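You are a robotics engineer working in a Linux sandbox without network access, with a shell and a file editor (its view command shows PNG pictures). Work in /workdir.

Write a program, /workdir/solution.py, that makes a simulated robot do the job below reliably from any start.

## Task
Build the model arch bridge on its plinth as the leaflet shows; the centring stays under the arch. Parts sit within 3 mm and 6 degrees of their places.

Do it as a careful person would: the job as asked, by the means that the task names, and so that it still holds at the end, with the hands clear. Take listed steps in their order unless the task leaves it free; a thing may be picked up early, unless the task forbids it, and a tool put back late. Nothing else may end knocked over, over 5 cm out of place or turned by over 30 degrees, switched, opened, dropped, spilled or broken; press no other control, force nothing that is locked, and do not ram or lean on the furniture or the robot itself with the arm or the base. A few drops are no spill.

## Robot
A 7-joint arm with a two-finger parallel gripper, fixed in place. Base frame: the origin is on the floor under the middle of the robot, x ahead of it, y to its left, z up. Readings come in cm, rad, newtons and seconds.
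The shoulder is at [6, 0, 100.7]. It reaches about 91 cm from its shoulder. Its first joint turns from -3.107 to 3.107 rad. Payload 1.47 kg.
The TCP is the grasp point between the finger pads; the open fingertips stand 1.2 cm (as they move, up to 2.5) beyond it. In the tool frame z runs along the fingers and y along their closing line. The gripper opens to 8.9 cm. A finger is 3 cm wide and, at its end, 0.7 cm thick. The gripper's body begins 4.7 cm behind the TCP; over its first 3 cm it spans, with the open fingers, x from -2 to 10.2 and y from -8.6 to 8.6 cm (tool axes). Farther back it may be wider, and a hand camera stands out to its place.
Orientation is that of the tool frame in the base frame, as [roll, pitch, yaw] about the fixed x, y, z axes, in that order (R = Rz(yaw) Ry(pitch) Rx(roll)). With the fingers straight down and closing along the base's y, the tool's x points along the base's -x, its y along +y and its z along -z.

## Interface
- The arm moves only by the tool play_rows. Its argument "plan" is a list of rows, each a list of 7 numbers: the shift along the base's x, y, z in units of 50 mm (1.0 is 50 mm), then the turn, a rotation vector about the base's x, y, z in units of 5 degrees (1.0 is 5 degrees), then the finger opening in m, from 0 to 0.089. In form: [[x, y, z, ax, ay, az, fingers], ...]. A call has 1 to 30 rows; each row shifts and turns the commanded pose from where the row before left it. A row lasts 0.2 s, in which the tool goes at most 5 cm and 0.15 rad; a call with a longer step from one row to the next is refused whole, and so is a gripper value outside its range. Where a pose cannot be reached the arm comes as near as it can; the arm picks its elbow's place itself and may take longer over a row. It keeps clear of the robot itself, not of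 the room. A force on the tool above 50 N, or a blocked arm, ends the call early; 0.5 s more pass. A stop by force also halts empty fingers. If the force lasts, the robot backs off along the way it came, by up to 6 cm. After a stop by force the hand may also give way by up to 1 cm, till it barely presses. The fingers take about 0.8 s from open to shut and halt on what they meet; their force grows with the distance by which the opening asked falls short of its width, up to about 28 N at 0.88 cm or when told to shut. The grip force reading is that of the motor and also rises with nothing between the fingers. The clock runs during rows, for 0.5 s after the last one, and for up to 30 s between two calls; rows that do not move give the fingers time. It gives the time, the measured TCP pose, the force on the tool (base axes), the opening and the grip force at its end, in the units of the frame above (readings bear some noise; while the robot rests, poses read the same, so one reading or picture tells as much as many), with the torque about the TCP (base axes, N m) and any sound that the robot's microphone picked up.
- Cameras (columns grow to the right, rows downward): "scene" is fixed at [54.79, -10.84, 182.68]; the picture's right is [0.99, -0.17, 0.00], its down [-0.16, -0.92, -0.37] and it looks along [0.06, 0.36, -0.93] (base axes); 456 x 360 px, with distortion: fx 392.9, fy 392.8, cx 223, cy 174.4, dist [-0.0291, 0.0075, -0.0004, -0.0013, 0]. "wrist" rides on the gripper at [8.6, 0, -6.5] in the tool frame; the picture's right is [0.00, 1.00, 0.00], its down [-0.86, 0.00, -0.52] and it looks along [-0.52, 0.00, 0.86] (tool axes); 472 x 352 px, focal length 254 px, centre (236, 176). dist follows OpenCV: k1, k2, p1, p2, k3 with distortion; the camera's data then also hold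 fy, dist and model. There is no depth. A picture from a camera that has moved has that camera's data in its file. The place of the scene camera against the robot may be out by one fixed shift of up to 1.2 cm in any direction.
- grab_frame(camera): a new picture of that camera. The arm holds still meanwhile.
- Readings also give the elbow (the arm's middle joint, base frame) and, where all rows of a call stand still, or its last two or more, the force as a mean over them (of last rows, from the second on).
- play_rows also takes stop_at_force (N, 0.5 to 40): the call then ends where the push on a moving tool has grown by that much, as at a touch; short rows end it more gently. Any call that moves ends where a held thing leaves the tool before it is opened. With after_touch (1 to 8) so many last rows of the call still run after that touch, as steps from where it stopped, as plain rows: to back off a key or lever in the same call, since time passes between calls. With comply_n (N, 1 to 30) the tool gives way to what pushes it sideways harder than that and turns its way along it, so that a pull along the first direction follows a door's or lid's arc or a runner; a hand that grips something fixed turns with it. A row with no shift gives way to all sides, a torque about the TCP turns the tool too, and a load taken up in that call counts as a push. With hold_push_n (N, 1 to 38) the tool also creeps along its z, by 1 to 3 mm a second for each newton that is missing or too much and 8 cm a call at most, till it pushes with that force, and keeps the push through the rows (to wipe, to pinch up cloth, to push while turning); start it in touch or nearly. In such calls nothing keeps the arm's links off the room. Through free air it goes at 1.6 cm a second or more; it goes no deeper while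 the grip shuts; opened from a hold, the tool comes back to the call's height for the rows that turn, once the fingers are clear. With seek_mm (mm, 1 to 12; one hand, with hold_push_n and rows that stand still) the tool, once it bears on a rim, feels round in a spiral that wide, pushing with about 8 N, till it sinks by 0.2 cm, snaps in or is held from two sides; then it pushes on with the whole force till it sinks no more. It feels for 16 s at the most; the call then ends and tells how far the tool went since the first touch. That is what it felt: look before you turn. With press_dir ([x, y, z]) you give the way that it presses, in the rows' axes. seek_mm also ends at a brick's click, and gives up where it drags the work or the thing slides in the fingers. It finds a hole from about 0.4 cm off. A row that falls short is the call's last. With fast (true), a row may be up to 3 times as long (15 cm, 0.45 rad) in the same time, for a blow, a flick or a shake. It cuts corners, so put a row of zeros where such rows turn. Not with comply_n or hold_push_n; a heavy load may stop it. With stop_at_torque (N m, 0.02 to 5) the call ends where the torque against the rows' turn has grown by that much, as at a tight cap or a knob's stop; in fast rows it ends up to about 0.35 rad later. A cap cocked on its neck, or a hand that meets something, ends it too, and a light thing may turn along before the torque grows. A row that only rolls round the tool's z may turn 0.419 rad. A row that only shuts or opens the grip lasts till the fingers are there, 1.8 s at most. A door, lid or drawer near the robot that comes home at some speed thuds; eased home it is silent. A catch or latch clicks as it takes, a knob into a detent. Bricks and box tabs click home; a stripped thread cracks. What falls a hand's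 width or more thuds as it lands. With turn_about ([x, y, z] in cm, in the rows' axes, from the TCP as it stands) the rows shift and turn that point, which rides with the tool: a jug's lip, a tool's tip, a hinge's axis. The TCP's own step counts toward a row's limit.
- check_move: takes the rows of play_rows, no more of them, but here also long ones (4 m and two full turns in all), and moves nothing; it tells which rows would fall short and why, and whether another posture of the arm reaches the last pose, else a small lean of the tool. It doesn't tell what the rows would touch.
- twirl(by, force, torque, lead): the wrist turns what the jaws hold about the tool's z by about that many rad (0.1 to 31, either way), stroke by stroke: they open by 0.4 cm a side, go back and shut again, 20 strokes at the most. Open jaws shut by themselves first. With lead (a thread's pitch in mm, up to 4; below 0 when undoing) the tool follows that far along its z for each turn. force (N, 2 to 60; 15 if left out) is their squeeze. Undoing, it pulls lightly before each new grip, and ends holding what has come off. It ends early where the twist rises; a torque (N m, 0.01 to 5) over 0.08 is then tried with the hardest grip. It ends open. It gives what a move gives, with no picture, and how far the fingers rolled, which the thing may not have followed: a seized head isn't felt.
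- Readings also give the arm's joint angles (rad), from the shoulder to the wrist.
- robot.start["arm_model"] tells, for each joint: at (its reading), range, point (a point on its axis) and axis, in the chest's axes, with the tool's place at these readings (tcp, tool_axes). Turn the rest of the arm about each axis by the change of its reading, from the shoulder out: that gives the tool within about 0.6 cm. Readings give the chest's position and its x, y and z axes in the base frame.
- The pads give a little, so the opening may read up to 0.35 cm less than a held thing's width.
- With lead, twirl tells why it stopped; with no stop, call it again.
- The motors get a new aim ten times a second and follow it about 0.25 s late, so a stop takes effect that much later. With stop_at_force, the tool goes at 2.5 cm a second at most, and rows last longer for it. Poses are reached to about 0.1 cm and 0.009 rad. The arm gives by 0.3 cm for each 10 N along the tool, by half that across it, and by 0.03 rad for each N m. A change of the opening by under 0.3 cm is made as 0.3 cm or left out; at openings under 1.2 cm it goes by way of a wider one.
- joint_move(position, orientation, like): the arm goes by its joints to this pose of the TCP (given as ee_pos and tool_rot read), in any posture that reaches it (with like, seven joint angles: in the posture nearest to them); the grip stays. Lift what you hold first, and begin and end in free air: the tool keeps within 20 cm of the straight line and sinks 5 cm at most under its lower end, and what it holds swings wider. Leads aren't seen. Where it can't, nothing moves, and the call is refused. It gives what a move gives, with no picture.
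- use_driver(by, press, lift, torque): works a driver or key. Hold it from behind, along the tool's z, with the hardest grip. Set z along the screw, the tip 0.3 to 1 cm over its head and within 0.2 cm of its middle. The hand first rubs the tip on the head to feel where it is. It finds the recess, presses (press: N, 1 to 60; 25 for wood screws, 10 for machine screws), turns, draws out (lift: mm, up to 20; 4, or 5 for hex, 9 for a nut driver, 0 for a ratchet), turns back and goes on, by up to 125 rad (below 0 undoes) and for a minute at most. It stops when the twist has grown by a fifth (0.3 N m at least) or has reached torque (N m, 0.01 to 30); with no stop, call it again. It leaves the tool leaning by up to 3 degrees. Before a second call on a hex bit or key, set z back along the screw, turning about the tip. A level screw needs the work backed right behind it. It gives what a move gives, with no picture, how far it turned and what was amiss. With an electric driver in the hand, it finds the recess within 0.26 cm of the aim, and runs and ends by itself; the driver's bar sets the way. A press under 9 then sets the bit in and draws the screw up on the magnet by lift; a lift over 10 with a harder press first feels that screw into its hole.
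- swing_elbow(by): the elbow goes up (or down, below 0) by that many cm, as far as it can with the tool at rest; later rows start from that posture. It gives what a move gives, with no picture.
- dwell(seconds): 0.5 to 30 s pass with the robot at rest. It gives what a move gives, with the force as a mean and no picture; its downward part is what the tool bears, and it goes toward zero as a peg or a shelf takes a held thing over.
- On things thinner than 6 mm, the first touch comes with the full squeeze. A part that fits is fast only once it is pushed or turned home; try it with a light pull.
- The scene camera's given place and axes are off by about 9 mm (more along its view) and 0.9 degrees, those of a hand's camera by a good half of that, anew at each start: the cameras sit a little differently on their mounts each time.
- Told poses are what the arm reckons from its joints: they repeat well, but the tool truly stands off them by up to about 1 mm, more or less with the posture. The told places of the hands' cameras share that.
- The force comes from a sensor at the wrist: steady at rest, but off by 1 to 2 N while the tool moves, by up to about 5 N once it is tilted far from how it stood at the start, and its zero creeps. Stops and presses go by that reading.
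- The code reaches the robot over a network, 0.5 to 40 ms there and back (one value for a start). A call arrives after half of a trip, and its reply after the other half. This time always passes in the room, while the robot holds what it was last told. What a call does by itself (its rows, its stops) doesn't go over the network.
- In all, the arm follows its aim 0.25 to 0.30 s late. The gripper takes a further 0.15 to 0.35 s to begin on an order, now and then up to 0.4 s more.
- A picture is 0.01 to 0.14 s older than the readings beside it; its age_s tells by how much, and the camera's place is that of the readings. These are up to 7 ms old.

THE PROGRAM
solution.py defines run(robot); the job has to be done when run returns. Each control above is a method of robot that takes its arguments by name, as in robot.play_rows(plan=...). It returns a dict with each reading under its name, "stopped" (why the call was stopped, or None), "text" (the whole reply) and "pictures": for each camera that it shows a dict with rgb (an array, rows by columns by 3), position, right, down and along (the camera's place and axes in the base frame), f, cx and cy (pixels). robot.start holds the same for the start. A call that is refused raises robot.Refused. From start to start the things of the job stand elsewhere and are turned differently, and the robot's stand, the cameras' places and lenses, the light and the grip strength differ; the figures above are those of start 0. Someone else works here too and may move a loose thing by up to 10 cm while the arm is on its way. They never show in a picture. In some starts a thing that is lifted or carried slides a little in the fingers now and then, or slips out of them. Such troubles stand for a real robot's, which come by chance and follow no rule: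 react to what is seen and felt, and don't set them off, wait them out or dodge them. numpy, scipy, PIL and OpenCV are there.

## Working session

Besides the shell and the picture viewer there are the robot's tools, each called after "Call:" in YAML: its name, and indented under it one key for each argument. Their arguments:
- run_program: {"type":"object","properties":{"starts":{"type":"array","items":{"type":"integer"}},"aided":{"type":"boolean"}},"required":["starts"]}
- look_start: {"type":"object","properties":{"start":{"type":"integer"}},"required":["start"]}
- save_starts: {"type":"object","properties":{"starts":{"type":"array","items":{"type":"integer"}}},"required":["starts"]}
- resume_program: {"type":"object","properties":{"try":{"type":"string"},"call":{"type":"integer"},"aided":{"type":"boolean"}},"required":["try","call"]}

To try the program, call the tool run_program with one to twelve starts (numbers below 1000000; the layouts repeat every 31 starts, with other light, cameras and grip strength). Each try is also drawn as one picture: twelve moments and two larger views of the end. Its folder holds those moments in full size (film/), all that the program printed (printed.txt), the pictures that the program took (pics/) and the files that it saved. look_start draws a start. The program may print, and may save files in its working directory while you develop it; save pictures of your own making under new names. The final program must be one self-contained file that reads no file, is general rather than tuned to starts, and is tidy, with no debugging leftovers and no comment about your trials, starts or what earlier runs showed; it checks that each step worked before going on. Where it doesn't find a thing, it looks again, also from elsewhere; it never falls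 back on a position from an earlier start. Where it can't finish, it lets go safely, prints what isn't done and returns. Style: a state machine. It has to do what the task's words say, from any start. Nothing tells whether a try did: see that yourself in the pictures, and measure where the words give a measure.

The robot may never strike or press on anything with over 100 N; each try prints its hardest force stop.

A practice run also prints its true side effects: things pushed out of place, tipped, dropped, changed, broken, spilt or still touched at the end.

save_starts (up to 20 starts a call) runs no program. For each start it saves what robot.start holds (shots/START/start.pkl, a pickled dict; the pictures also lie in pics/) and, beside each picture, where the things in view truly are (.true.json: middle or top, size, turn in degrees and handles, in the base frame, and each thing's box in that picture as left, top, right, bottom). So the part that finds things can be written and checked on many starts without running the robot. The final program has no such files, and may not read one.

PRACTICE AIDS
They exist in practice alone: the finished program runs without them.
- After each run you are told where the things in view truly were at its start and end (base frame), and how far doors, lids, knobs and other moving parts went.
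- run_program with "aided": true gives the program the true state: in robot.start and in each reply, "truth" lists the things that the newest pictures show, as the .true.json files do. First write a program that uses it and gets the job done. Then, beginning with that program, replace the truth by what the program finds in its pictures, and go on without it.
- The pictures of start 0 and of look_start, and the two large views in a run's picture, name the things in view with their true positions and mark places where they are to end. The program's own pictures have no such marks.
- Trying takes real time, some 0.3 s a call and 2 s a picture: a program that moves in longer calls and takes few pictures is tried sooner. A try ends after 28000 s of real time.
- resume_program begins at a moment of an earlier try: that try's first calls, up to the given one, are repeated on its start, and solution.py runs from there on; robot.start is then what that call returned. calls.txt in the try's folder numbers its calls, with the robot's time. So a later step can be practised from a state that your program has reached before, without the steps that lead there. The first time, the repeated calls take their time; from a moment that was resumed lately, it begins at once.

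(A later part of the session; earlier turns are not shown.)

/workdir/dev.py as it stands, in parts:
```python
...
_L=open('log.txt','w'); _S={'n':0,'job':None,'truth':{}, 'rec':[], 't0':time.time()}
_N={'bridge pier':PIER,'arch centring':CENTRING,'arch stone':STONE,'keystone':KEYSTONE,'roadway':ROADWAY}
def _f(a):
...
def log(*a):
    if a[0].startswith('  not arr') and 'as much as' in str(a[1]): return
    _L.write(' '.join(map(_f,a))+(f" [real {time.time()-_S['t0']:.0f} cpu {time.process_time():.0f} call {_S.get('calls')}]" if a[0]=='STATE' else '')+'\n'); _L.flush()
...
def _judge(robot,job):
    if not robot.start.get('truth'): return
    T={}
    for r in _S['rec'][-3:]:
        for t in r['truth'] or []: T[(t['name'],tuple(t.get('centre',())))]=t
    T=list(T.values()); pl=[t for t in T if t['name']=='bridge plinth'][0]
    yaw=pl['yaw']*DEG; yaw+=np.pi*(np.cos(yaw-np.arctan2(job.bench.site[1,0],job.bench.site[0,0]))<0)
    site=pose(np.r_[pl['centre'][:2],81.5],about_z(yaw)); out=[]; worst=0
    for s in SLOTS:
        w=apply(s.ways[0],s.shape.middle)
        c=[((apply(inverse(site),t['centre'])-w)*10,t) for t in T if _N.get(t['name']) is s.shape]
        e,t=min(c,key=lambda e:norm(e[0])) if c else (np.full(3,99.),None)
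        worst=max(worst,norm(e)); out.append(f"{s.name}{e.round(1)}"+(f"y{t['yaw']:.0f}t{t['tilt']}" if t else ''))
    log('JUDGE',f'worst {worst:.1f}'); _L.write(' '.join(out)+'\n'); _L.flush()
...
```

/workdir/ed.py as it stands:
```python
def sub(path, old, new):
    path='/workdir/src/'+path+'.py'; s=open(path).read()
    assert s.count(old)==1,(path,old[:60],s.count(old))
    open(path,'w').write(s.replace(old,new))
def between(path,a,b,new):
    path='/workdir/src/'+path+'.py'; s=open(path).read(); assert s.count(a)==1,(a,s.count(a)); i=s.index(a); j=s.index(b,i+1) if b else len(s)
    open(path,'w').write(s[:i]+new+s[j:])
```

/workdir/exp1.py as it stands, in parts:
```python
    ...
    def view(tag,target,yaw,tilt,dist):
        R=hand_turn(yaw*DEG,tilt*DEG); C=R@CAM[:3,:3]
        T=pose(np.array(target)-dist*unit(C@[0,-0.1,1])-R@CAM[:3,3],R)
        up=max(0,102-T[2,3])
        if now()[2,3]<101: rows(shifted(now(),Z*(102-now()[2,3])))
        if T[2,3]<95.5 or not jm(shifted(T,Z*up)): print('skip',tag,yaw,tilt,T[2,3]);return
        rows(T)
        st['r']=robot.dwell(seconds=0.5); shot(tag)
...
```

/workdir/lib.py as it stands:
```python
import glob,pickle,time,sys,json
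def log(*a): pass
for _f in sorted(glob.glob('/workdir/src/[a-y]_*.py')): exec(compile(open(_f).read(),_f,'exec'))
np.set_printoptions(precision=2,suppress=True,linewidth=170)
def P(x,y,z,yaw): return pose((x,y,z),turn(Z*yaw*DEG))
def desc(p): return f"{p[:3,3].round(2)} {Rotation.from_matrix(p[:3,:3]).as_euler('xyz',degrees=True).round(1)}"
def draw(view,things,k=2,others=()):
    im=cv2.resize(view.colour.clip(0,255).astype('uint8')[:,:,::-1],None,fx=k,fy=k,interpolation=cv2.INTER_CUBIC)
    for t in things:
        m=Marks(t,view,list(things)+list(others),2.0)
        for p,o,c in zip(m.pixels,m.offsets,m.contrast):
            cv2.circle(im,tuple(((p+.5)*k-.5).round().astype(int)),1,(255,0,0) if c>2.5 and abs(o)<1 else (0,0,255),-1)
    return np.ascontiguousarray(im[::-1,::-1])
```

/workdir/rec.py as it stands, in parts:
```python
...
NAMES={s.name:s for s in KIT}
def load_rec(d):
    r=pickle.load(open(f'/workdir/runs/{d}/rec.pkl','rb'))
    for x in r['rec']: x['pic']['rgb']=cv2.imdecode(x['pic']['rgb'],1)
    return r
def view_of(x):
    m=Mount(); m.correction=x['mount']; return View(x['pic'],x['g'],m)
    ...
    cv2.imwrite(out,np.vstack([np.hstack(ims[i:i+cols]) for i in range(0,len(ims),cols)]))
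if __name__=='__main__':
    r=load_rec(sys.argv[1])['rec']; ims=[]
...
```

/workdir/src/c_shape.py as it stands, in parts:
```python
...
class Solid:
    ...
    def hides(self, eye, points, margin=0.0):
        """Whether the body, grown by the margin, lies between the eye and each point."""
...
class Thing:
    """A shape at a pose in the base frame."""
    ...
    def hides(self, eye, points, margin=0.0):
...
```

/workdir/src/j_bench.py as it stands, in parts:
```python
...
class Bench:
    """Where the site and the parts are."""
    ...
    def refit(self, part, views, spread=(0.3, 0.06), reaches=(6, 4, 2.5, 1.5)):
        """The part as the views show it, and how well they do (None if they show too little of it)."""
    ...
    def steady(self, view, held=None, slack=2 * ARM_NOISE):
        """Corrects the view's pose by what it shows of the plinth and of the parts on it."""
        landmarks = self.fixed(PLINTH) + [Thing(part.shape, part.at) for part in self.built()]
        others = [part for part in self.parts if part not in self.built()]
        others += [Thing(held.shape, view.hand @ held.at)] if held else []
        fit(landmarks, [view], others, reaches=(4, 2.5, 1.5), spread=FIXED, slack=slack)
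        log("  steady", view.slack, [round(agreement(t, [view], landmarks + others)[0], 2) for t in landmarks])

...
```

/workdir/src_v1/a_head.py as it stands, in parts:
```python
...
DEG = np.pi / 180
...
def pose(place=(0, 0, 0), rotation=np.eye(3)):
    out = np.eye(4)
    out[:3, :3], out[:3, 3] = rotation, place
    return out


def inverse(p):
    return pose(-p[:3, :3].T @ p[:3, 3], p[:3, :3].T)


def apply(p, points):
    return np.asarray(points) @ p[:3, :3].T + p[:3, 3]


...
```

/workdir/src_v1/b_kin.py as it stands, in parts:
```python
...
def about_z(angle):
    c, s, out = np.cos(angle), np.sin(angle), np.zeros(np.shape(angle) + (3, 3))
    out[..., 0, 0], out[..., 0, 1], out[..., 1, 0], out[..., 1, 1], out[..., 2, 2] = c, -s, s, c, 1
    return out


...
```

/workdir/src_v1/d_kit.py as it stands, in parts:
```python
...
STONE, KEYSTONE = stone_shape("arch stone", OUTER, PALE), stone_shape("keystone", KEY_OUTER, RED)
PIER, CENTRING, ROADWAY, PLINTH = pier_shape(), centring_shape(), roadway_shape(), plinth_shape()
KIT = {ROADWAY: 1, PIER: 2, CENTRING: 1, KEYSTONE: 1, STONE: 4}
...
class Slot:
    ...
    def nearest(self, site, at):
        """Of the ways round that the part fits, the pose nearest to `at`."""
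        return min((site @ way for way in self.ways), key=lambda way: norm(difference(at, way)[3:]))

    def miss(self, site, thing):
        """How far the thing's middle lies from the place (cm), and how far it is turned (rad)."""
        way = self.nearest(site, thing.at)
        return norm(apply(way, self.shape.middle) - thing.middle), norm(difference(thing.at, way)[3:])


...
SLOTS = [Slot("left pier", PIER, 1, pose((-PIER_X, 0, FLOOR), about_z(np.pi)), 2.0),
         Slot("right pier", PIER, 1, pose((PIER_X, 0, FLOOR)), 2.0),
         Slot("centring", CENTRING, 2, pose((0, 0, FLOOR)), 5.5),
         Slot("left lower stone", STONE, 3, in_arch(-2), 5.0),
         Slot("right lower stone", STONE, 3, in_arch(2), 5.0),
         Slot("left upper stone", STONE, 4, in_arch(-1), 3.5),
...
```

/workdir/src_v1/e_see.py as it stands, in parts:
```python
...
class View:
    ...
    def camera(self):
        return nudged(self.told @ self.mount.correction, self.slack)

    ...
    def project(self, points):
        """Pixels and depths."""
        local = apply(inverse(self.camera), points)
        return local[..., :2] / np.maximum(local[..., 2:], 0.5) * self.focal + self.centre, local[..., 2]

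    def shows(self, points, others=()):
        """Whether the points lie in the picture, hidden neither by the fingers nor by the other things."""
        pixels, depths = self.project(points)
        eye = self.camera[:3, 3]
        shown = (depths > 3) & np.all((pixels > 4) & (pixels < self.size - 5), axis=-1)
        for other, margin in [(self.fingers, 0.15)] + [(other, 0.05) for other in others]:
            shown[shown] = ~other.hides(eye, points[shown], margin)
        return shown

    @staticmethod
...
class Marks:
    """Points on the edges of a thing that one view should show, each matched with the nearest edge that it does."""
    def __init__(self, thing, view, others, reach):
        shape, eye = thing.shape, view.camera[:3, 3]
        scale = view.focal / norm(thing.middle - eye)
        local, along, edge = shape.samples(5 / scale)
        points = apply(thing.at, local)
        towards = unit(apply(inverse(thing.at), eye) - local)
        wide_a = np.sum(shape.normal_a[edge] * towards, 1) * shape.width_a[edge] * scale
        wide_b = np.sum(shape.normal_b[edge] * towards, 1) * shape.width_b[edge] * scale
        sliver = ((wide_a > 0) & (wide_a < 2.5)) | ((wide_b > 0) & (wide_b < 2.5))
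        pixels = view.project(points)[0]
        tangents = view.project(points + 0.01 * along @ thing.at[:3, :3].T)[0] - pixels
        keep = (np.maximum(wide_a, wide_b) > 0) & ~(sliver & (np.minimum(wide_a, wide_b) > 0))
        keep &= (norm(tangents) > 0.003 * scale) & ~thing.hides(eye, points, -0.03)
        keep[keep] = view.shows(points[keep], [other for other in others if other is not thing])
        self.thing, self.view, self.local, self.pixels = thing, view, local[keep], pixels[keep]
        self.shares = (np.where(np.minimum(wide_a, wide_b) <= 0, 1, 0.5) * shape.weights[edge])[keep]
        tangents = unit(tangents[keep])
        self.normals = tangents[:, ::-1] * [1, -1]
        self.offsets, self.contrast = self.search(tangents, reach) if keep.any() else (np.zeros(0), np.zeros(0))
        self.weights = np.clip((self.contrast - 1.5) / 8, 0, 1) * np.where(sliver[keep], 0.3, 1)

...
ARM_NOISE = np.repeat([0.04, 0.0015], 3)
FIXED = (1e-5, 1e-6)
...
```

View /workdir/v/a.png

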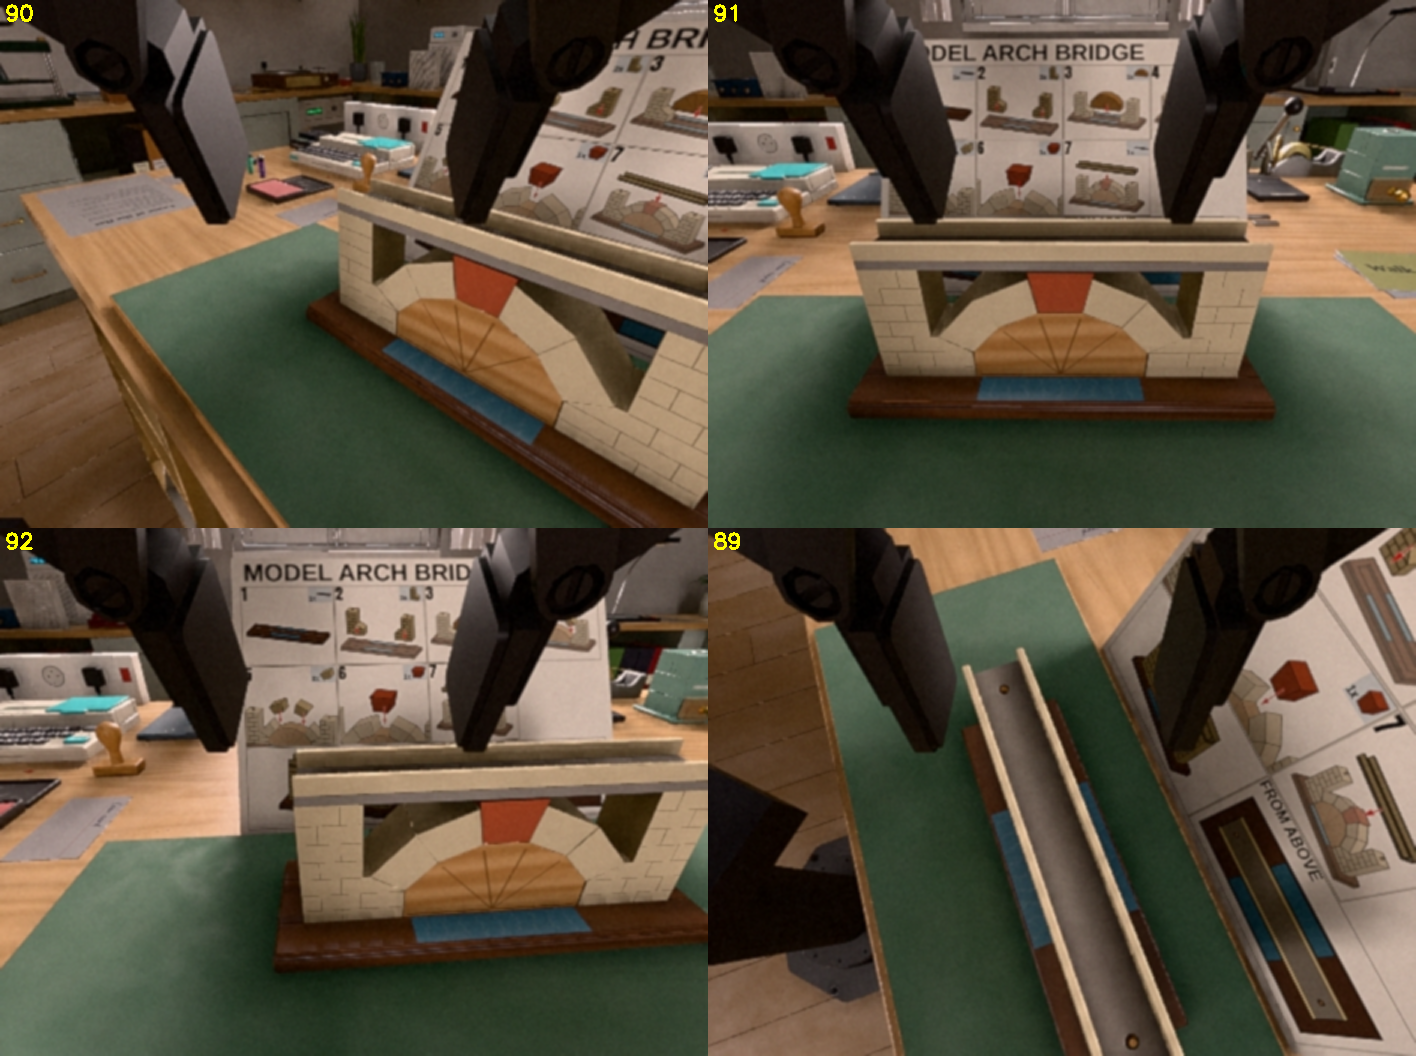

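View /workdir/v/b.png

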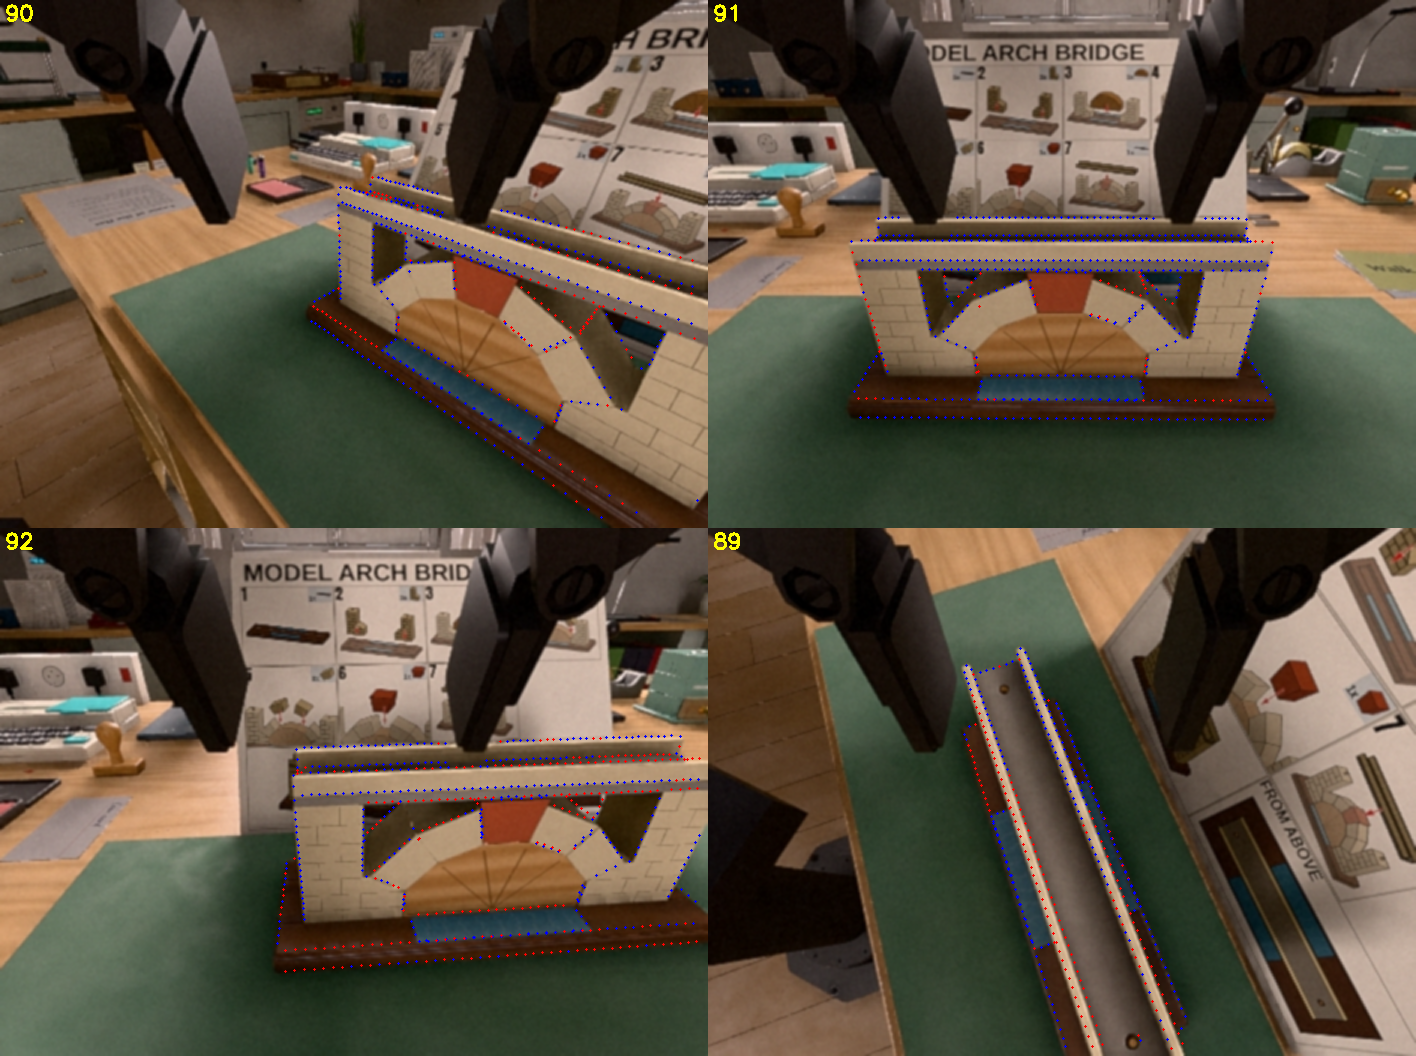

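```bash
cd /workdir && python - <<'E'
from ed import *
sub('e_see','''    def shows(self, points, others=()):
        """Whether the points lie in the picture, hidden neither by the fingers nor by the other things."""
        pixels, depths = self.project(points)
        eye = self.camera[:3, 3]
        shown = (depths > 3) & np.all((pixels > 4) & (pixels < self.size - 5), axis=-1)
        for other, margin in [(self.fingers, 0.15)] + [(other, 0.05) for other in others]:
            shown[shown] = ~other.hides(eye, points[shown], margin)
        return shown
''','''    def shows(self, points, others=(), redness=None):
        """Whether the points lie in the picture, hidden neither by the fingers nor by the other things.

        Points of the given colour also show where they border on a part of another colour.
        """
        pixels, depths = self.project(points)
        eye = self.camera[:3, 3]
        shown = (depths > 3) & np.all((pixels > 4) & (pixels < self.size - 5), axis=-1)
        shown[shown] = ~self.fingers.hides(eye, points[shown], 0.15)
        for other in others:
            seam = redness is not None and other.shape in KIT and other.shape.redness != redness
            shown[shown] = ~other.hides(eye, points[shown], -0.12 if seam else 0.05)
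        return shown
''')
sub('e_see','''        keep[keep] = view.shows(points[keep], [other for other in others if other is not thing])''','''        keep[keep] = view.shows(points[keep], [other for other in others if other is not thing], shape.redness)''')
E
cat > t_built.py <<'E'
from rec import *
import re
N={'bridge pier':PIER,'arch centring':CENTRING,'arch stone':STONE,'keystone':KEYSTONE,'roadway':ROADWAY}
class A: pass
def groups(run):
    st=None;out=[]
    for l in open(f'runs/{run}/log.txt'):
        if l.startswith('STATE'): st=l.split()[1]; out.append((st,[]))
        m=re.match(r'picture #(\d+)',l)
        if m: out[-1][1].append(int(m[1]))
    return out
def truth_miss(x,site,slot,r):
    T=x['truth']; pl=[t for y in r for t in (y['truth'] or []) if t['name']=='bridge plinth'][0]
    yaw=pl['yaw']*DEG; yaw+=np.pi*(np.cos(yaw-np.arctan2(site[1,0],site[0,0]))<0)
    s=pose(np.r_[pl['centre'][:2],81.5],about_z(yaw)); w=apply(slot.ways[0],slot.shape.middle)
    c=[(apply(inverse(s),t['centre'])-w)*10 for t in T if N.get(t['name']) is slot.shape]
    return min(c,key=norm) if c else np.full(3,99.)
if __name__=='__main__':
  np.set_printoptions(precision=1)
  for run in sys.argv[1:]:
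    r=load_rec(run)['rec']
    G=[g for g in groups(run) if g[0] in('inspect','check')]
    k=[g[0] for g in G].index('check')
    for st,ids in G[k-2:k+1]:
        x=r[ids[0]]; a=A(); a.held=None; b=Bench(a); b.site=x['site']
        b.parts=[Thing(NAMES[n],at) for n,at in x['parts']]
        sl={}
        for s in SLOTS:
            for p in b.parts:
                if p.shape is s.shape and s.miss(b.site,p)[0]<1: p.at=s.nearest(b.site,p.at); sl[s]=p
        views=[view_of(r[i]) for i in ids]
        for v in views: b.steady(v,slack=ARM_NOISE)
        print(run,st,ids)
        for s,p in sl.items():
            o=f"  {s.name:18s} true{truth_miss(x,b.site,s,r)}"
            for spread,reaches in ((FIXED,(1.5,)),((0.03,0.006),(2,1.5)),((0.3,0.06),(6,4,2.5,1.5))):
                seen,sc=b.refit(p,views,spread,reaches)
                o+=f" | {sc if sc is None else round(sc,2)} {(seen.middle-p.middle)@b.site[:3,:3]*10} {s.miss(b.site,seen)[1]/DEG:.1f}"
            print(o)
E
export OMP_NUM_THREADS=1; python t_built.py 011_start21 011_start2 011_start6 > v/t1.txt & python t_built.py 011_start11 011_start4 011_start0 > v/t2.txt; wait; cat v/t1.txt
```

```text
011_start21 inspect [81, 82]
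  left pier          true[-1.1 -0.7  0. ] | 0.91 [-0. -0.  0.] 0.0 | 0.94 [-0.1 -0.1  0.1] 0.1 | 0.97 [ 0.6 -0.2  1.7] 0.8
  right pier         true[-0.3 -0.7  0. ] | 0.86 [ 0. -0. -0.] 0.0 | 0.91 [ 0.1 -0.3 -0.1] 0.1 | 0.9 [ 0.  -0.5 -0.3] 0.3
  centring           true[-0.7 -0.7  0.3] | None [0. 0. 0.] 0.0 | None [0. 0. 0.] 0.0 | None [0. 0. 0.] 0.0
  left lower stone   true[-1.1 -0.7 -0.3] | None [0. 0. 0.] 0.0 | None [0. 0. 0.] 0.0 | None [0. 0. 0.] 0.0
  right lower stone  true[-1.1 -1.4 -0.3] | None [-0. -0. -0.] 0.0 | None [-0.2 -0.4 -0.2] 0.2 | 0.87 [ 0.2 -0.6 -0.6] 0.2
  left upper stone   true[-0.7 -0.7  0.5] | None [-0.  0.  0.] 0.0 | None [-0.   0.1  0.1] 0.0 | 0.95 [0.3 0.1 2.4] 0.5
  right upper stone  true[-0.1  0.  -0.5] | 0.75 [0. 0. 0.] 0.0 | 0.92 [0.3 0.5 0.1] 0.4 | 0.93 [0.2 0.4 0.3] 1.5
  keystone           true[ 0.   0.  -0.5] | 0.68 [0. 0. 0.] 0.0 | 0.8 [ 0.2  0.5 -0.1] 0.5 | 0.82 [ 0.1  0.8 -0.6] 0.8
011_start21 inspect [88, 89]
  left pier          true[-1.1 -0.7  0. ] | None [0. 0. 0.] 0.0 | None [0. 0. 0.] 0.0 | None [0. 0. 0.] 0.0
  right pier         true[-0.3 -0.7  0. ] | 0.8 [ 0. -0.  0.] 0.0 | 0.9 [ 0.2 -0.2  0. ] 0.1 | 0.94 [0.5 0.1 0.7] 0.7
  centring           true[-0.7 -0.7  0.3] | None [0. 0. 0.] 0.0 | None [0. 0. 0.] 0.0 | None [0. 0. 0.] 0.0
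  left lower stone   true[-1.1 -0.7 -0.3] | None [0. 0. 0.] 0.0 | None [0. 0. 0.] 0.0 | None [0. 0. 0.] 0.0
  right lower stone  true[-1.1 -1.4 -0.3] | None [0. 0. 0.] 0.0 | None [0. 0. 0.] 0.0 | None [0. 0. 0.] 0.0
  left upper stone   true[-0.7 -0.7  0.5] | None [0. 0. 0.] 0.0 | None [0. 0. 0.] 0.0 | None [0. 0. 0.] 0.0
  right upper stone  true[-0.1  0.  -0.5] | None [0. 0. 0.] 0.0 | None [0. 0. 0.] 0.0 | None [0. 0. 0.] 0.0
  keystone           true[ 0.   0.  -0.5] | None [0. 0. 0.] 0.0 | None [0. 0. 0.] 0.0 | None [0. 0. 0.] 0.0
  roadway            true[-0.7 -0.7 -0.5] | 0.88 [-0. -0. -0.] 0.0 | 0.89 [-0.1 -0.  -0.1] 0.1 | 0.89 [-0.1 -0.  -0.1] 0.2
011_start21 check [90, 91, 92]
  left pier          true[-1.1 -0.7  0. ] | 0.84 [-0. -0.  0.] 0.0 | 0.9 [-0.4 -0.1  0.1] 0.1 | 0.92 [-0.3 -0.3  0.6] 0.5
  right pier         true[-0.3 -0.7  0. ] | 0.48 [ 0. -0. -0.] 0.0 | 0.87 [ 0.8 -0.2  0.1] 0.2 | 0.93 [ 0.9 -0.3  0. ] 0.5
  centring           true[-0.7 -0.7  0.3] | 0.76 [-0.  0.  0.] 0.0 | 0.8 [-0.3  0.1  0.1] 0.2 | 0.83 [-0.2 -1.2 -0.1] 1.8
  left lower stone   true[-1.1 -0.7 -0.3] | 0.8 [-0.  0.  0.] 0.0 | 0.81 [-0.1  0.   0.1] 0.0 | 0.81 [-0.2 -0.3  0.2] 0.1
  right lower stone  true[-1.1 -1.4 -0.3] | 0.89 [-0. -0. -0.] 0.0 | 0.91 [-0.1 -0.1 -0.1] 0.1 | 0.91 [-0.1 -0.2 -0.1] 0.3
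  left upper stone   true[-0.7 -0.7  0.5] | 0.88 [-0.  0.  0.] 0.0 | 0.9 [-0.2  0.   0. ] 0.2 | 0.91 [-0.4 -0.2 -0.2] 0.8
  right upper stone  true[-0.1  0.  -0.5] | 0.68 [0. 0. 0.] 0.0 | 0.87 [0.3 0.3 0.2] 0.2 | 0.66 [ 1.7 -0.7  0.6] 1.6
  keystone           true[ 0.   0.  -0.5] | 0.78 [-0. -0. -0.] 0.0 | 0.79 [ 0.   0.  -0.1] 0.2 | 0.8 [-0.2  0.2  0.1] 1.2
  roadway            true[-0.7 -0.7 -0.5] | 0.86 [ 0. -0. -0.] 0.0 | 0.88 [ 0.1 -0.1  0.1] 0.4 | 0.79 [ 0.2  0.  -2.4] 6.3
011_start2 inspect [72, 73]
  left pier          true[-1.1 -0.7  0. ] | 0.76 [-0. -0.  0.] 0.0 | 0.95 [-0.4 -0.4  0.2] 0.3 | 0.97 [-0.1 -0.7  1.3] 0.4
  right pier         true[-0.3 -0.7  0. ] | 0.78 [ 0. -0. -0.] 0.0 | 0.91 [ 0.1 -0.4 -0.2] 0.3 | 0.91 [ 0.2 -0.4 -0.4] 0.4
  centring           true[-0.  -0.   0.3] | None [0. 0. 0.] 0.0 | None [0. 0. 0.] 0.0 | None [0. 0. 0.] 0.0
  left lower stone   true[-0.4 -0.  -0.3] | None [0. 0. 0.] 0.0 | None [0. 0. 0.] 0.0 | None [0. 0. 0.] 0.0
  right lower stone  true[-0.3 -0.7 -0.3] | None [-0. -0. -0.] 0.0 | None [-0.2 -0.2 -0.1] 0.1 | None [-0.8  0.1 -0.3] 1.2
  left upper stone   true[ 0.1 -0.   0.5] | None [-0.  0.  0.] 0.0 | None [-0.   0.1  0. ] 0.1 | 0.96 [-0.8  0.1  0.6] 2.8
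  right upper stone  true[-0.8  0.7 -0.5] | 0.72 [0. 0. 0.] 0.0 | 0.95 [0.1 0.6 0. ] 0.2 | 0.98 [-0.1  1.1 -0.3] 0.9
  keystone           true[-0.7  0.7 -0.5] | 0.82 [ 0.  0. -0.] 0.0 | 0.91 [-0.1  0.5 -0.3] 0.3 | 0.94 [-0.4  0.8 -1. ] 0.6
011_start2 inspect [79, 80]
  left pier          true[-0.4  0.   0. ] | 0.82 [-0. -0.  0.] 0.0 | 0.87 [-0.3 -0.2  0.1] 0.2 | 0.93 [-1.   0.1  0.4] 0.7
  right pier         true[-0.3 -0.7  0. ] | 0.86 [ 0. -0.  0.] 0.0 | 0.92 [ 0.1 -0.2  0. ] 0.2 | 0.9 [ 0.  -0.5  1.2] 0.9
  centring           true[-0.  -0.   0.3] | None [0. 0. 0.] 0.0 | None [0. 0. 0.] 0.0 | None [0. 0. 0.] 0.0
  left lower stone   true[-0.4 -0.  -0.3] | None [0. 0. 0.] 0.0 | None [0. 0. 0.] 0.0 | None [0. 0. 0.] 0.0
  right lower stone  true[-0.3 -0.7 -0.3] | None [0. 0. 0.] 0.0 | None [0. 0. 0.] 0.0 | None [0. 0. 0.] 0.0
  left upper stone   true[ 0.1 -0.   0.5] | None [0. 0. 0.] 0.0 | None [0. 0. 0.] 0.0 | None [0. 0. 0.] 0.0
  right upper stone  true[-0.8  0.7 -0.5] | None [0. 0. 0.] 0.0 | None [0. 0. 0.] 0.0 | None [0. 0. 0.] 0.0
  keystone           true[-0.7  0.7 -0.5] | None [0. 0. 0.] 0.0 | None [0. 0. 0.] 0.0 | None [0. 0. 0.] 0.0
  roadway            true[ 0.7 -0.7 -0.5] | 0.82 [ 0. -0. -0.] 0.0 | 0.84 [ 0.3  0.1 -0.2] 0.2 | 0.84 [ 0.4  0.2 -0.3] 0.3
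011_start2 check [81, 82, 83]
  left pier          true[-0.4  0.   0. ] | 0.89 [-0. -0.  0.] 0.0 | 0.91 [-0.2 -0.   0. ] 0.2 | 0.92 [-0.3  0.1  0. ] 0.6
  right pier         true[-0.3 -0.7  0. ] | 0.81 [ 0. -0.  0.] 0.0 | 0.88 [ 0.2 -0.4 -0. ] 0.2 | 0.78 [ 0.2 -0.6  1.3] 0.2
  centring           true[-0.  -0.   0.3] | 0.75 [-0.  0.  0.] 0.0 | 0.8 [-0.2  0.2  0.1] 0.2 | 0.83 [ 0.6 -1.4 -0.4] 2.8
  left lower stone   true[-0.4 -0.  -0.3] | 0.87 [-0.  0.  0.] 0.0 | 0.9 [-0.1  0.1  0.1] 0.3 | 0.92 [0.  0.3 0. ] 0.8
  right lower stone  true[-0.3 -0.7 -0.3] | 0.83 [-0. -0. -0.] 0.0 | 0.94 [-0.3 -0.1 -0.2] 0.1 | 0.93 [-0.4 -0.1 -0.2] 0.4
  left upper stone   true[ 0.1 -0.   0.5] | 0.89 [-0.  0.  0.] 0.0 | 0.89 [-0.2  0.   0.1] 0.2 | 0.67 [-1.1 -0.1 -0.6] 2.1
  right upper stone  true[-0.8  0.7 -0.5] | 0.83 [0. 0. 0.] 0.0 | 0.92 [0.1 0.2 0.2] 0.1 | 0.69 [0.7 0.4 0.3] 1.4
  keystone           true[-0.7  0.7 -0.5] | 0.75 [-0. -0. -0.] 0.0 | 0.76 [-0.1  0.  -0. ] 0.1 | 0.85 [-0.6  0.2  1.2] 3.4
  roadway            true[ 0.7 -0.7 -0.5] | 0.83 [0. 0. 0.] 0.0 | 0.87 [ 0.3  0.2 -0.1] 0.3 | 0.88 [ 1.1  0.6 -0.2] 0.3
011_start6 inspect [142, 143]
  left pier          true[-1.1  0.7  0. ] | 0.95 [-0. -0.  0.] 0.0 | 0.97 [-0.2 -0.1  0.1] 0.1 | 0.98 [-0.   0.   0.6] 0.4
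  right pier         true[ 0.4 -0.   0. ] | 0.76 [ 0. -0. -0.] 0.0 | 0.92 [-0.  -0.4 -0.3] 0.3 | 0.93 [ 0.1 -0.2 -0.7] 0.6
  centring           true[-0.7  0.7  0.3] | None [0. 0. 0.] 0.0 | None [0. 0. 0.] 0.0 | None [0. 0. 0.] 0.0
  left lower stone   true[-1.1  0.7 -0.3] | None [0. 0. 0.] 0.0 | None [0. 0. 0.] 0.0 | None [0. 0. 0.] 0.0
  right lower stone  true[-1.1  1.4 -0.3] | 0.82 [0. 0. 0.] 0.0 | 0.89 [0.  0.2 0. ] 0.1 | 0.77 [-1.   0.6  0.9] 1.2
  left upper stone   true[-0.7  0.7  0.5] | None [-0.  0.  0.] 0.0 | None [-0.   0.1  0.1] 0.1 | 0.95 [-0.7  0.1  0.6] 3.7
  right upper stone  true[-0.8  0.7 -0.5] | 0.94 [ 0. -0. -0.] 0.0 | 0.97 [ 0.1 -0.1 -0.3] 0.2 | 0.98 [-0.   0.2 -0.7] 0.9
  keystone           true[-1.4  1.4 -0.5] | 0.83 [-0.  0. -0.] 0.0 | 0.87 [-0.1  0.3 -0.2] 0.3 | 0.9 [-0.5  0.5 -0.7] 1.2
011_start6 inspect [149, 150]
  left pier          true[-1.1  0.7  0. ] | 0.8 [-0. -0.  0.] 0.0 | 0.92 [-0.4 -0.3  0.1] 0.3 | 0.93 [-0.9 -0.   0.4] 0.3
  right pier         true[ 0.4 -0.   0. ] | 0.86 [ 0. -0. -0.] 0.0 | 0.87 [ 0.  -0.2 -0. ] 0.1 | 0.91 [ 0.  -0.2 -0. ] 1.1
  centring           true[-0.7  0.7  0.3] | None [0. 0. 0.] 0.0 | None [0. 0. 0.] 0.0 | None [0. 0. 0.] 0.0
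  left lower stone   true[-1.1  0.7 -0.3] | None [0. 0. 0.] 0.0 | None [0. 0. 0.] 0.0 | None [0. 0. 0.] 0.0
  right lower stone  true[-1.1  1.4 -0.3] | None [0. 0. 0.] 0.0 | None [0.  0.1 0. ] 0.0 | None [0.2 0.6 0.2] 1.3
  left upper stone   true[-0.7  0.7  0.5] | None [0. 0. 0.] 0.0 | None [0. 0. 0.] 0.0 | None [0. 0. 0.] 0.0
  right upper stone  true[-0.8  0.7 -0.5] | None [0. 0. 0.] 0.0 | None [0. 0. 0.] 0.0 | None [0. 0. 0.] 0.0
  keystone           true[-1.4  1.4 -0.5] | None [0. 0. 0.] 0.0 | None [0. 0. 0.] 0.0 | None [0. 0. 0.] 0.0
  roadway            true[-1.4  1.4 -0.5] | 0.81 [-0.  0.  0.] 0.0 | 0.83 [-0.3  0.2 -0.2] 0.6 | 0.88 [-1.1  0.4 -0.4] 1.2
011_start6 check [151, 152, 153]
  left pier          true[-1.1  0.7  0. ] | 0.88 [-0. -0.  0.] 0.0 | 0.93 [-0.2 -0.2  0.1] 0.2 | 0.95 [-0.4 -0.  -0.2] 0.9
  right pier         true[ 0.4 -0.   0. ] | 0.72 [ 0. -0. -0.] 0.0 | 0.91 [ 0.2 -0.8 -0.2] 0.5 | 0.9 [ 0.5 -0.6  0.1] 1.3
  centring           true[-0.7  0.7  0.3] | 0.82 [-0.  0.  0.] 0.0 | 0.86 [-0.3  0.   0.1] 0.2 | 0.92 [-1.1 -0.3  0.6] 1.2
  left lower stone   true[-1.1  0.7 -0.3] | 0.85 [ 0. -0. -0.] 0.0 | 0.86 [ 0.1 -0.1 -0.1] 0.0 | 0.87 [ 0.1 -0.4 -0. ] 0.2
  right lower stone  true[-1.1  1.4 -0.3] | 0.9 [-0. -0. -0.] 0.0 | 0.9 [-0.1 -0.  -0.1] 0.1 | 0.91 [-0.2  0.5 -0.2] 0.2
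  left upper stone   true[-0.7  0.7  0.5] | 0.85 [-0. -0. -0.] 0.0 | 0.89 [-0.3 -0.1 -0.2] 0.2 | 0.75 [-1.1 -0.3  0. ] 1.2
  right upper stone  true[-0.8  0.7 -0.5] | 0.82 [ 0. -0. -0.] 0.0 | 0.87 [ 0.1 -0.1 -0.2] 0.2 | 0.66 [ 1.2 -0.7  0.1] 2.2
  keystone           true[-1.4  1.4 -0.5] | 0.69 [ 0. -0. -0.] 0.0 | 0.74 [ 0.  -0.2 -0.2] 0.2 | 0.77 [ 0.1 -0.9  0.8] 1.9
  roadway            true[-1.4  1.4 -0.5] | 0.78 [0. 0. 0.] 0.0 | 0.79 [0.  0.2 0.1] 0.3 | 0.78 [-0.1  1.1 -1.8] 3.7
```

```bash
cd /workdir && cat v/t2.txt | grep -v "None \[0. 0. 0.\] 0.0 | None" | cut -c1-130 | awk 'NR<70'
```

```text
011_start11 inspect [70, 71]
  left pier          true[-0.4 -0.   0. ] | 0.84 [-0. -0.  0.] 0.0 | 0.94 [-0.1 -0.3  0.1] 0.2 | 0.97 [ 0.2 -0.4  1.2] 1.0
  right pier         true[ 1.1 -0.7  0. ] | 0.62 [ 0. -0.  0.] 0.0 | 0.89 [-0.1 -1.  -0.2] 0.6 | 0.92 [-0.1 -1.2 -0.5] 0.3
  right lower stone  true[ 0.4  1.4 -0.3] | 0.82 [0. 0. 0.] 0.0 | 0.89 [-0.1  0.3 -0.1] 0.1 | 0.76 [-0.7  0.6  0.2] 0.8
  right upper stone  true[ 0.7  2.1 -0.5] | 0.67 [0. 0. 0.] 0.0 | 0.94 [0.3 0.6 0. ] 0.4 | 0.95 [0.2 0.7 0.1] 1.4
  keystone           true[ 0.7  0.7 -0.5] | 0.9 [ 0.  0. -0.] 0.0 | 0.93 [ 0.1  0.1 -0.2] 0.2 | 0.92 [ 0.2  0.1 -0.2] 1.0
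011_start11 inspect [77, 78]
  right pier         true[ 1.1 -0.7  0. ] | 0.91 [ 0. -0.  0.] 0.0 | 0.86 [0.2 0.2 0. ] 0.1 | 0.89 [ 0.3  0.5 -0. ] 0.4
  roadway            true[ 1.4 -0.  -0.5] | 0.88 [ 0. -0. -0.] 0.0 | 0.88 [-0. -0. -0.] 0.4 | 0.89 [-0.   0.  -0.1] 0.8
011_start11 check [79, 80, 81]
  left pier          true[-0.4 -0.   0. ] | 0.81 [-0. -0. -0.] 0.0 | 0.89 [-0.1 -0.6  0. ] 0.4 | 0.9 [-0.  -1.   0.3] 0.7
  right pier         true[ 1.1 -0.7  0. ] | 0.69 [ 0. -0. -0.] 0.0 | 0.87 [ 0.2 -1.   0.1] 0.5 | 0.89 [ 0.2 -1.4  0.5] 0.7
  centring           true[0.7 0.7 0.3] | 0.64 [0. 0. 0.] 0.0 | 0.83 [0.1 0.5 0.5] 0.4 | 0.89 [-0.3  0.4  1.3] 1.1
  left lower stone   true[ 1.1  1.4 -0.3] | 0.87 [-0.  0.  0.] 0.0 | 0.9 [-0.1  0.1  0.1] 0.2 | 0.92 [-0.   0.1  0.1] 0.6
  right lower stone  true[ 0.4  1.4 -0.3] | 0.83 [0. 0. 0.] 0.0 | 0.92 [0.2 0.2 0.1] 0.1 | 0.94 [0.  0.7 0.1] 0.3
  left upper stone   true[0.1 1.4 0.5] | 0.67 [-0.  0.  0.] 0.0 | 0.87 [-0.3  0.3  0.3] 0.2 | 0.7 [-0.7  0.6  0.5] 0.8
  right upper stone  true[ 0.7  2.1 -0.5] | 0.61 [0. 0. 0.] 0.0 | 0.82 [0.3 0.3 0.3] 0.2 | 0.68 [ 1.4 -0.   1.1] 2.2
  keystone           true[ 0.7  0.7 -0.5] | 0.76 [-0. -0. -0.] 0.0 | 0.79 [-0.1  0.1 -0.2] 0.2 | 0.83 [0.  0.5 0.4] 2.0
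  roadway            true[ 1.4 -0.  -0.5] | 0.78 [ 0. -0. -0.] 0.0 | 0.82 [ 0.2 -0.1  0. ] 0.5 | 0.83 [ 0.6 -0.1 -2. ] 5.3
011_start4 inspect [66, 67]
  left pier          true[-1.1 -0.7  0. ] | 0.87 [-0. -0.  0.] 0.0 | 0.94 [-0.3 -0.1  0.2] 0.2 | 0.97 [-0.1 -0.4  1.3] 0.6
  right pier         true[ 0.4 -0.   0. ] | 0.85 [ 0. -0. -0.] 0.0 | 0.92 [ 0.1 -0.3 -0.1] 0.2 | 0.92 [ 0.1 -0.4 -0.1] 0.1
  right lower stone  true[-0.3  0.7 -0.3] | None [-0.  0. -0.] 0.0 | None [-0.   0.1 -0. ] 0.1 | None [-0.8  0.9 -0.7] 0.6
  left upper stone   true[0.1 0.  0.5] | None [-0.  0.  0.] 0.0 | None [-0.   0.1  0.1] 0.0 | 0.95 [-0.2 -0.1  2.3] 2.3
  right upper stone  true[-0.1 -0.  -0.5] | 0.87 [0. 0. 0.] 0.0 | 0.95 [ 0.1  0.3 -0. ] 0.2 | 0.97 [-0.   0.6 -0.2] 0.8
  keystone           true[-0.   0.  -0.5] | 0.82 [ 0.  0. -0.] 0.0 | 0.86 [ 0.   0.3 -0.2] 0.2 | 0.89 [-0.   0.6 -0.8] 0.6
011_start4 inspect [73, 74]
  left pier          true[-1.1 -0.7  0. ] | 0.75 [-0. -0.  0.] 0.0 | 0.84 [-0.3 -0.2  0.1] 0.2 | 0.94 [-1.3  0.3  0.6] 0.8
  right pier         true[ 0.4 -0.   0. ] | 0.74 [ 0. -0.  0.] 0.0 | 0.87 [ 0.3 -0.3  0. ] 0.2 | 0.92 [0.6 0.2 0.9] 1.0
  roadway            true[-0.  -1.4 -0.5] | 0.8 [-0. -0. -0.] 0.0 | 0.8 [-0.2 -0.2  0.2] 0.1 | 0.8 [-0.3 -0.3  0.3] 0.2
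011_start4 check [75, 76, 77]
  left pier          true[-1.1 -0.7  0. ] | 0.69 [-0. -0.  0.] 0.0 | 0.81 [-0.5 -0.1  0.1] 0.2 | 0.86 [-0.9  0.4  0.4] 0.9
  right pier         true[ 0.4 -0.   0. ] | 0.57 [ 0. -0.  0.] 0.0 | 0.76 [ 0.6 -0.1  0. ] 0.1 | 0.88 [ 1.5  1.  -0.7] 1.3
  centring           true[-0.7 -0.7  0.3] | 0.67 [0. 0. 0.] 0.0 | 0.71 [-0.2  0.2  0.1] 0.3 | 0.77 [ 0.  -1.2 -0.3] 2.6
  left lower stone   true[-0.4 -1.4 -0.3] | 0.84 [-0.  0.  0.] 0.0 | 0.85 [ 0.  0. -0.] 0.2 | 0.66 [ 0.5 -0.9  0.6] 1.0
  right lower stone  true[-0.3  0.7 -0.3] | 0.84 [0. 0. 0.] 0.0 | 0.87 [0.  0.1 0. ] 0.2 | 0.89 [-0.1  0.5 -0.1] 0.6
  left upper stone   true[0.1 0.  0.5] | 0.82 [-0.  0.  0.] 0.0 | 0.92 [-0.3  0.2  0.2] 0.3 | 0.84 [-1.5  1.3 -1.1] 1.7
  right upper stone  true[-0.1 -0.  -0.5] | 0.75 [0. 0. 0.] 0.0 | 0.91 [0.2 0.3 0.2] 0.2 | 0.67 [1.  0.1 0.5] 1.7
  keystone           true[-0.   0.  -0.5] | 0.73 [-0. -0. -0.] 0.0 | 0.74 [-0.1  0.  -0. ] 0.1 | 0.77 [-0.5  0.3  0.6] 2.1
  roadway            true[-0.  -1.4 -0.5] | 0.77 [-0. -0. -0.] 0.0 | 0.78 [-0. -0. -0.] 0.1 | 0.92 [-0.1  0.1 -1.8] 4.7
011_start0 inspect [92, 93]
  left pier          true[-1.1  0.7  0. ] | 0.91 [-0.  0.  0.] 0.0 | 0.94 [-0.2  0.1  0.1] 0.1 | 0.96 [-0.1  0.1  1. ] 0.7
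  right pier         true[ 0.4 -0.   0. ] | 0.78 [ 0. -0. -0.] 0.0 | 0.86 [-0.  -0.3 -0.1] 0.3 | 0.86 [ 0.  -0.3 -0.1] 0.4
  right lower stone  true[-0.3  0.7 -0.3] | 0.96 [-0.  0. -0.] 0.0 | 0.96 [-0.  0. -0.] 0.1 | 0.97 [-0.2  0.1  0. ] 0.5
  left upper stone   true[-0.7  0.7 -0.5] | None [-0. -0.  0.] 0.0 | None [-0.  -0.1  0.1] 0.0 | 0.94 [ 1.1 -0.3  2.4] 1.5
  right upper stone  true[-0.1  1.4  0.5] | 0.84 [0. 0. 0.] 0.0 | 0.96 [0.2 0.4 0. ] 0.3 | 0.97 [0.1 0.3 0.2] 1.5
  keystone           true[-0.   1.4 -0.5] | 0.85 [ 0.  0. -0.] 0.0 | 0.89 [ 0.2  0.2 -0.2] 0.3 | 0.9 [-0.2  0.3 -0.5] 1.2
011_start0 inspect [99, 100]
  right pier         true[ 0.4 -0.   0. ] | 0.84 [ 0. -0. -0.] 0.0 | 0.86 [ 0.1 -0.  -0. ] 0.1 | 0.88 [-0.1 -0.2  0.2] 1.5
  roadway            true[ 0.7  0.7 -0.5] | 0.83 [0. 0. 0.] 0.0 | 0.85 [ 0.1  0.1 -0.1] 0.1 | 0.86 [ 0.2  0.2 -0.1] 0.2
011_start0 check [101, 102, 103]
  left pier          true[-0.4  1.4  0. ] | 0.82 [-0. -0.  0.] 0.0 | 0.87 [-0.4  0.1  0.1] 0.1 | 0.89 [-0.6  0.4  0.4] 0.7
  right pier         true[ 0.4 -0.   0. ] | 0.84 [ 0. -0.  0.] 0.0 | 0.85 [ 0.1 -0.1  0. ] 0.1 | 0.87 [ 0.1 -0.1  0. ] 0.8
  centring           true[-0.   1.4  0.3] | 0.75 [ 0. -0. -0.] 0.0 | 0.76 [ 0.3 -0.1 -0. ] 0.2 | 0.79 [ 0.5 -1.4 -0.3] 2.0
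  left lower stone   true[-0.4  0.  -0.3] | 0.8 [ 0. -0. -0.] 0.0 | 0.9 [ 0.2 -0.1 -0.2] 0.0 | 0.89 [ 0.4  0.1 -0.3] 0.3
  right lower stone  true[-0.3  0.7 -0.3] | 0.87 [-0. -0. -0.] 0.0 | 0.91 [-0.1  0.  -0.1] 0.1 | 0.89 [-0.3  0.3 -0.3] 0.4
  left upper stone   true[ 0.1  0.  -0.5] | 0.81 [ 0. -0. -0.] 0.0 | 0.84 [-0.1 -0.1 -0.2] 0.2 | 0.84 [-1.1  0.5 -1.1] 0.9
  right upper stone  true[-0.1  1.4  0.5] | 0.85 [ 0.  0. -0.] 0.0 | 0.87 [ 0.2  0.  -0.1] 0.1 | 0.74 [ 0.9 -0.2 -0.1] 1.0
  keystone           true[-0.   1.4 -0.5] | 0.74 [ 0. -0. -0.] 0.0 | 0.8 [ 0.  -0.1 -0.2] 0.3 | 0.84 [-0.4 -0.2  0.5] 2.4
  roadway            true[ 0.7  0.7 -0.5] | 0.75 [0. 0. 0.] 0.0 | 0.77 [ 0.2  0.2 -0. ] 0.4 | 0.9 [ 0.8  1.  -1.8] 4.0
```

```bash
cd /workdir && cat > t_rw.py <<'E'
from t_built import *
run='011_start4'; r=load_rec(run)['rec']; ids=[75,76,77]
x=r[ids[0]]; a=A(); a.held=None; b=Bench(a); b.site=x['site']
print([t for t in x['truth'] if t['name']=='roadway'])
b.parts=[Thing(NAMES[n],at) for n,at in x['parts']]
for s in SLOTS:
    for p in b.parts:
        if p.shape is s.shape and s.miss(b.site,p)[0]<1: p.at=s.nearest(b.site,p.at)
views=[view_of(r[i]) for i in ids]
for v in views: b.steady(v,slack=ARM_NOISE)
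rw=[p for p in b.parts if p.shape is ROADWAY][0]
ims=[]
for v in views[1:]:
    k=6; im=cv2.resize(np.asarray(r[ids[views.index(v)]]['pic']['rgb'])[:,:,::-1],None,fx=k,fy=k,interpolation=cv2.INTER_CUBIC)
    m=Marks(rw,v,b.parts,2.0)
    for p,o,c in zip(m.pixels,m.offsets,m.contrast):
        cv2.circle(im,tuple(((p+.5)*k-.5).round().astype(int)),2,(255,0,0) if c>2.5 and abs(o)<1 else (0,0,255),-1)
    c=(v.project(apply(b.site,(-9,0,12)))[0]*k).astype(int)
    ims.append(np.ascontiguousarray(im[c[1]-200:c[1]+200,c[0]-600:c[0]+600][::-1,::-1]))
cv2.imwrite('v/a.png',np.vstack(ims))
E
python t_rw.py
```

```text
[{'name': 'roadway', 'centre': [54.0, 32.1, 93.4], 'size': [27.0, 4.4, 1.9], 'yaw': -45.0, 'tilt': 0, 'foot_top_z': [92.5, 94.4]}]
```

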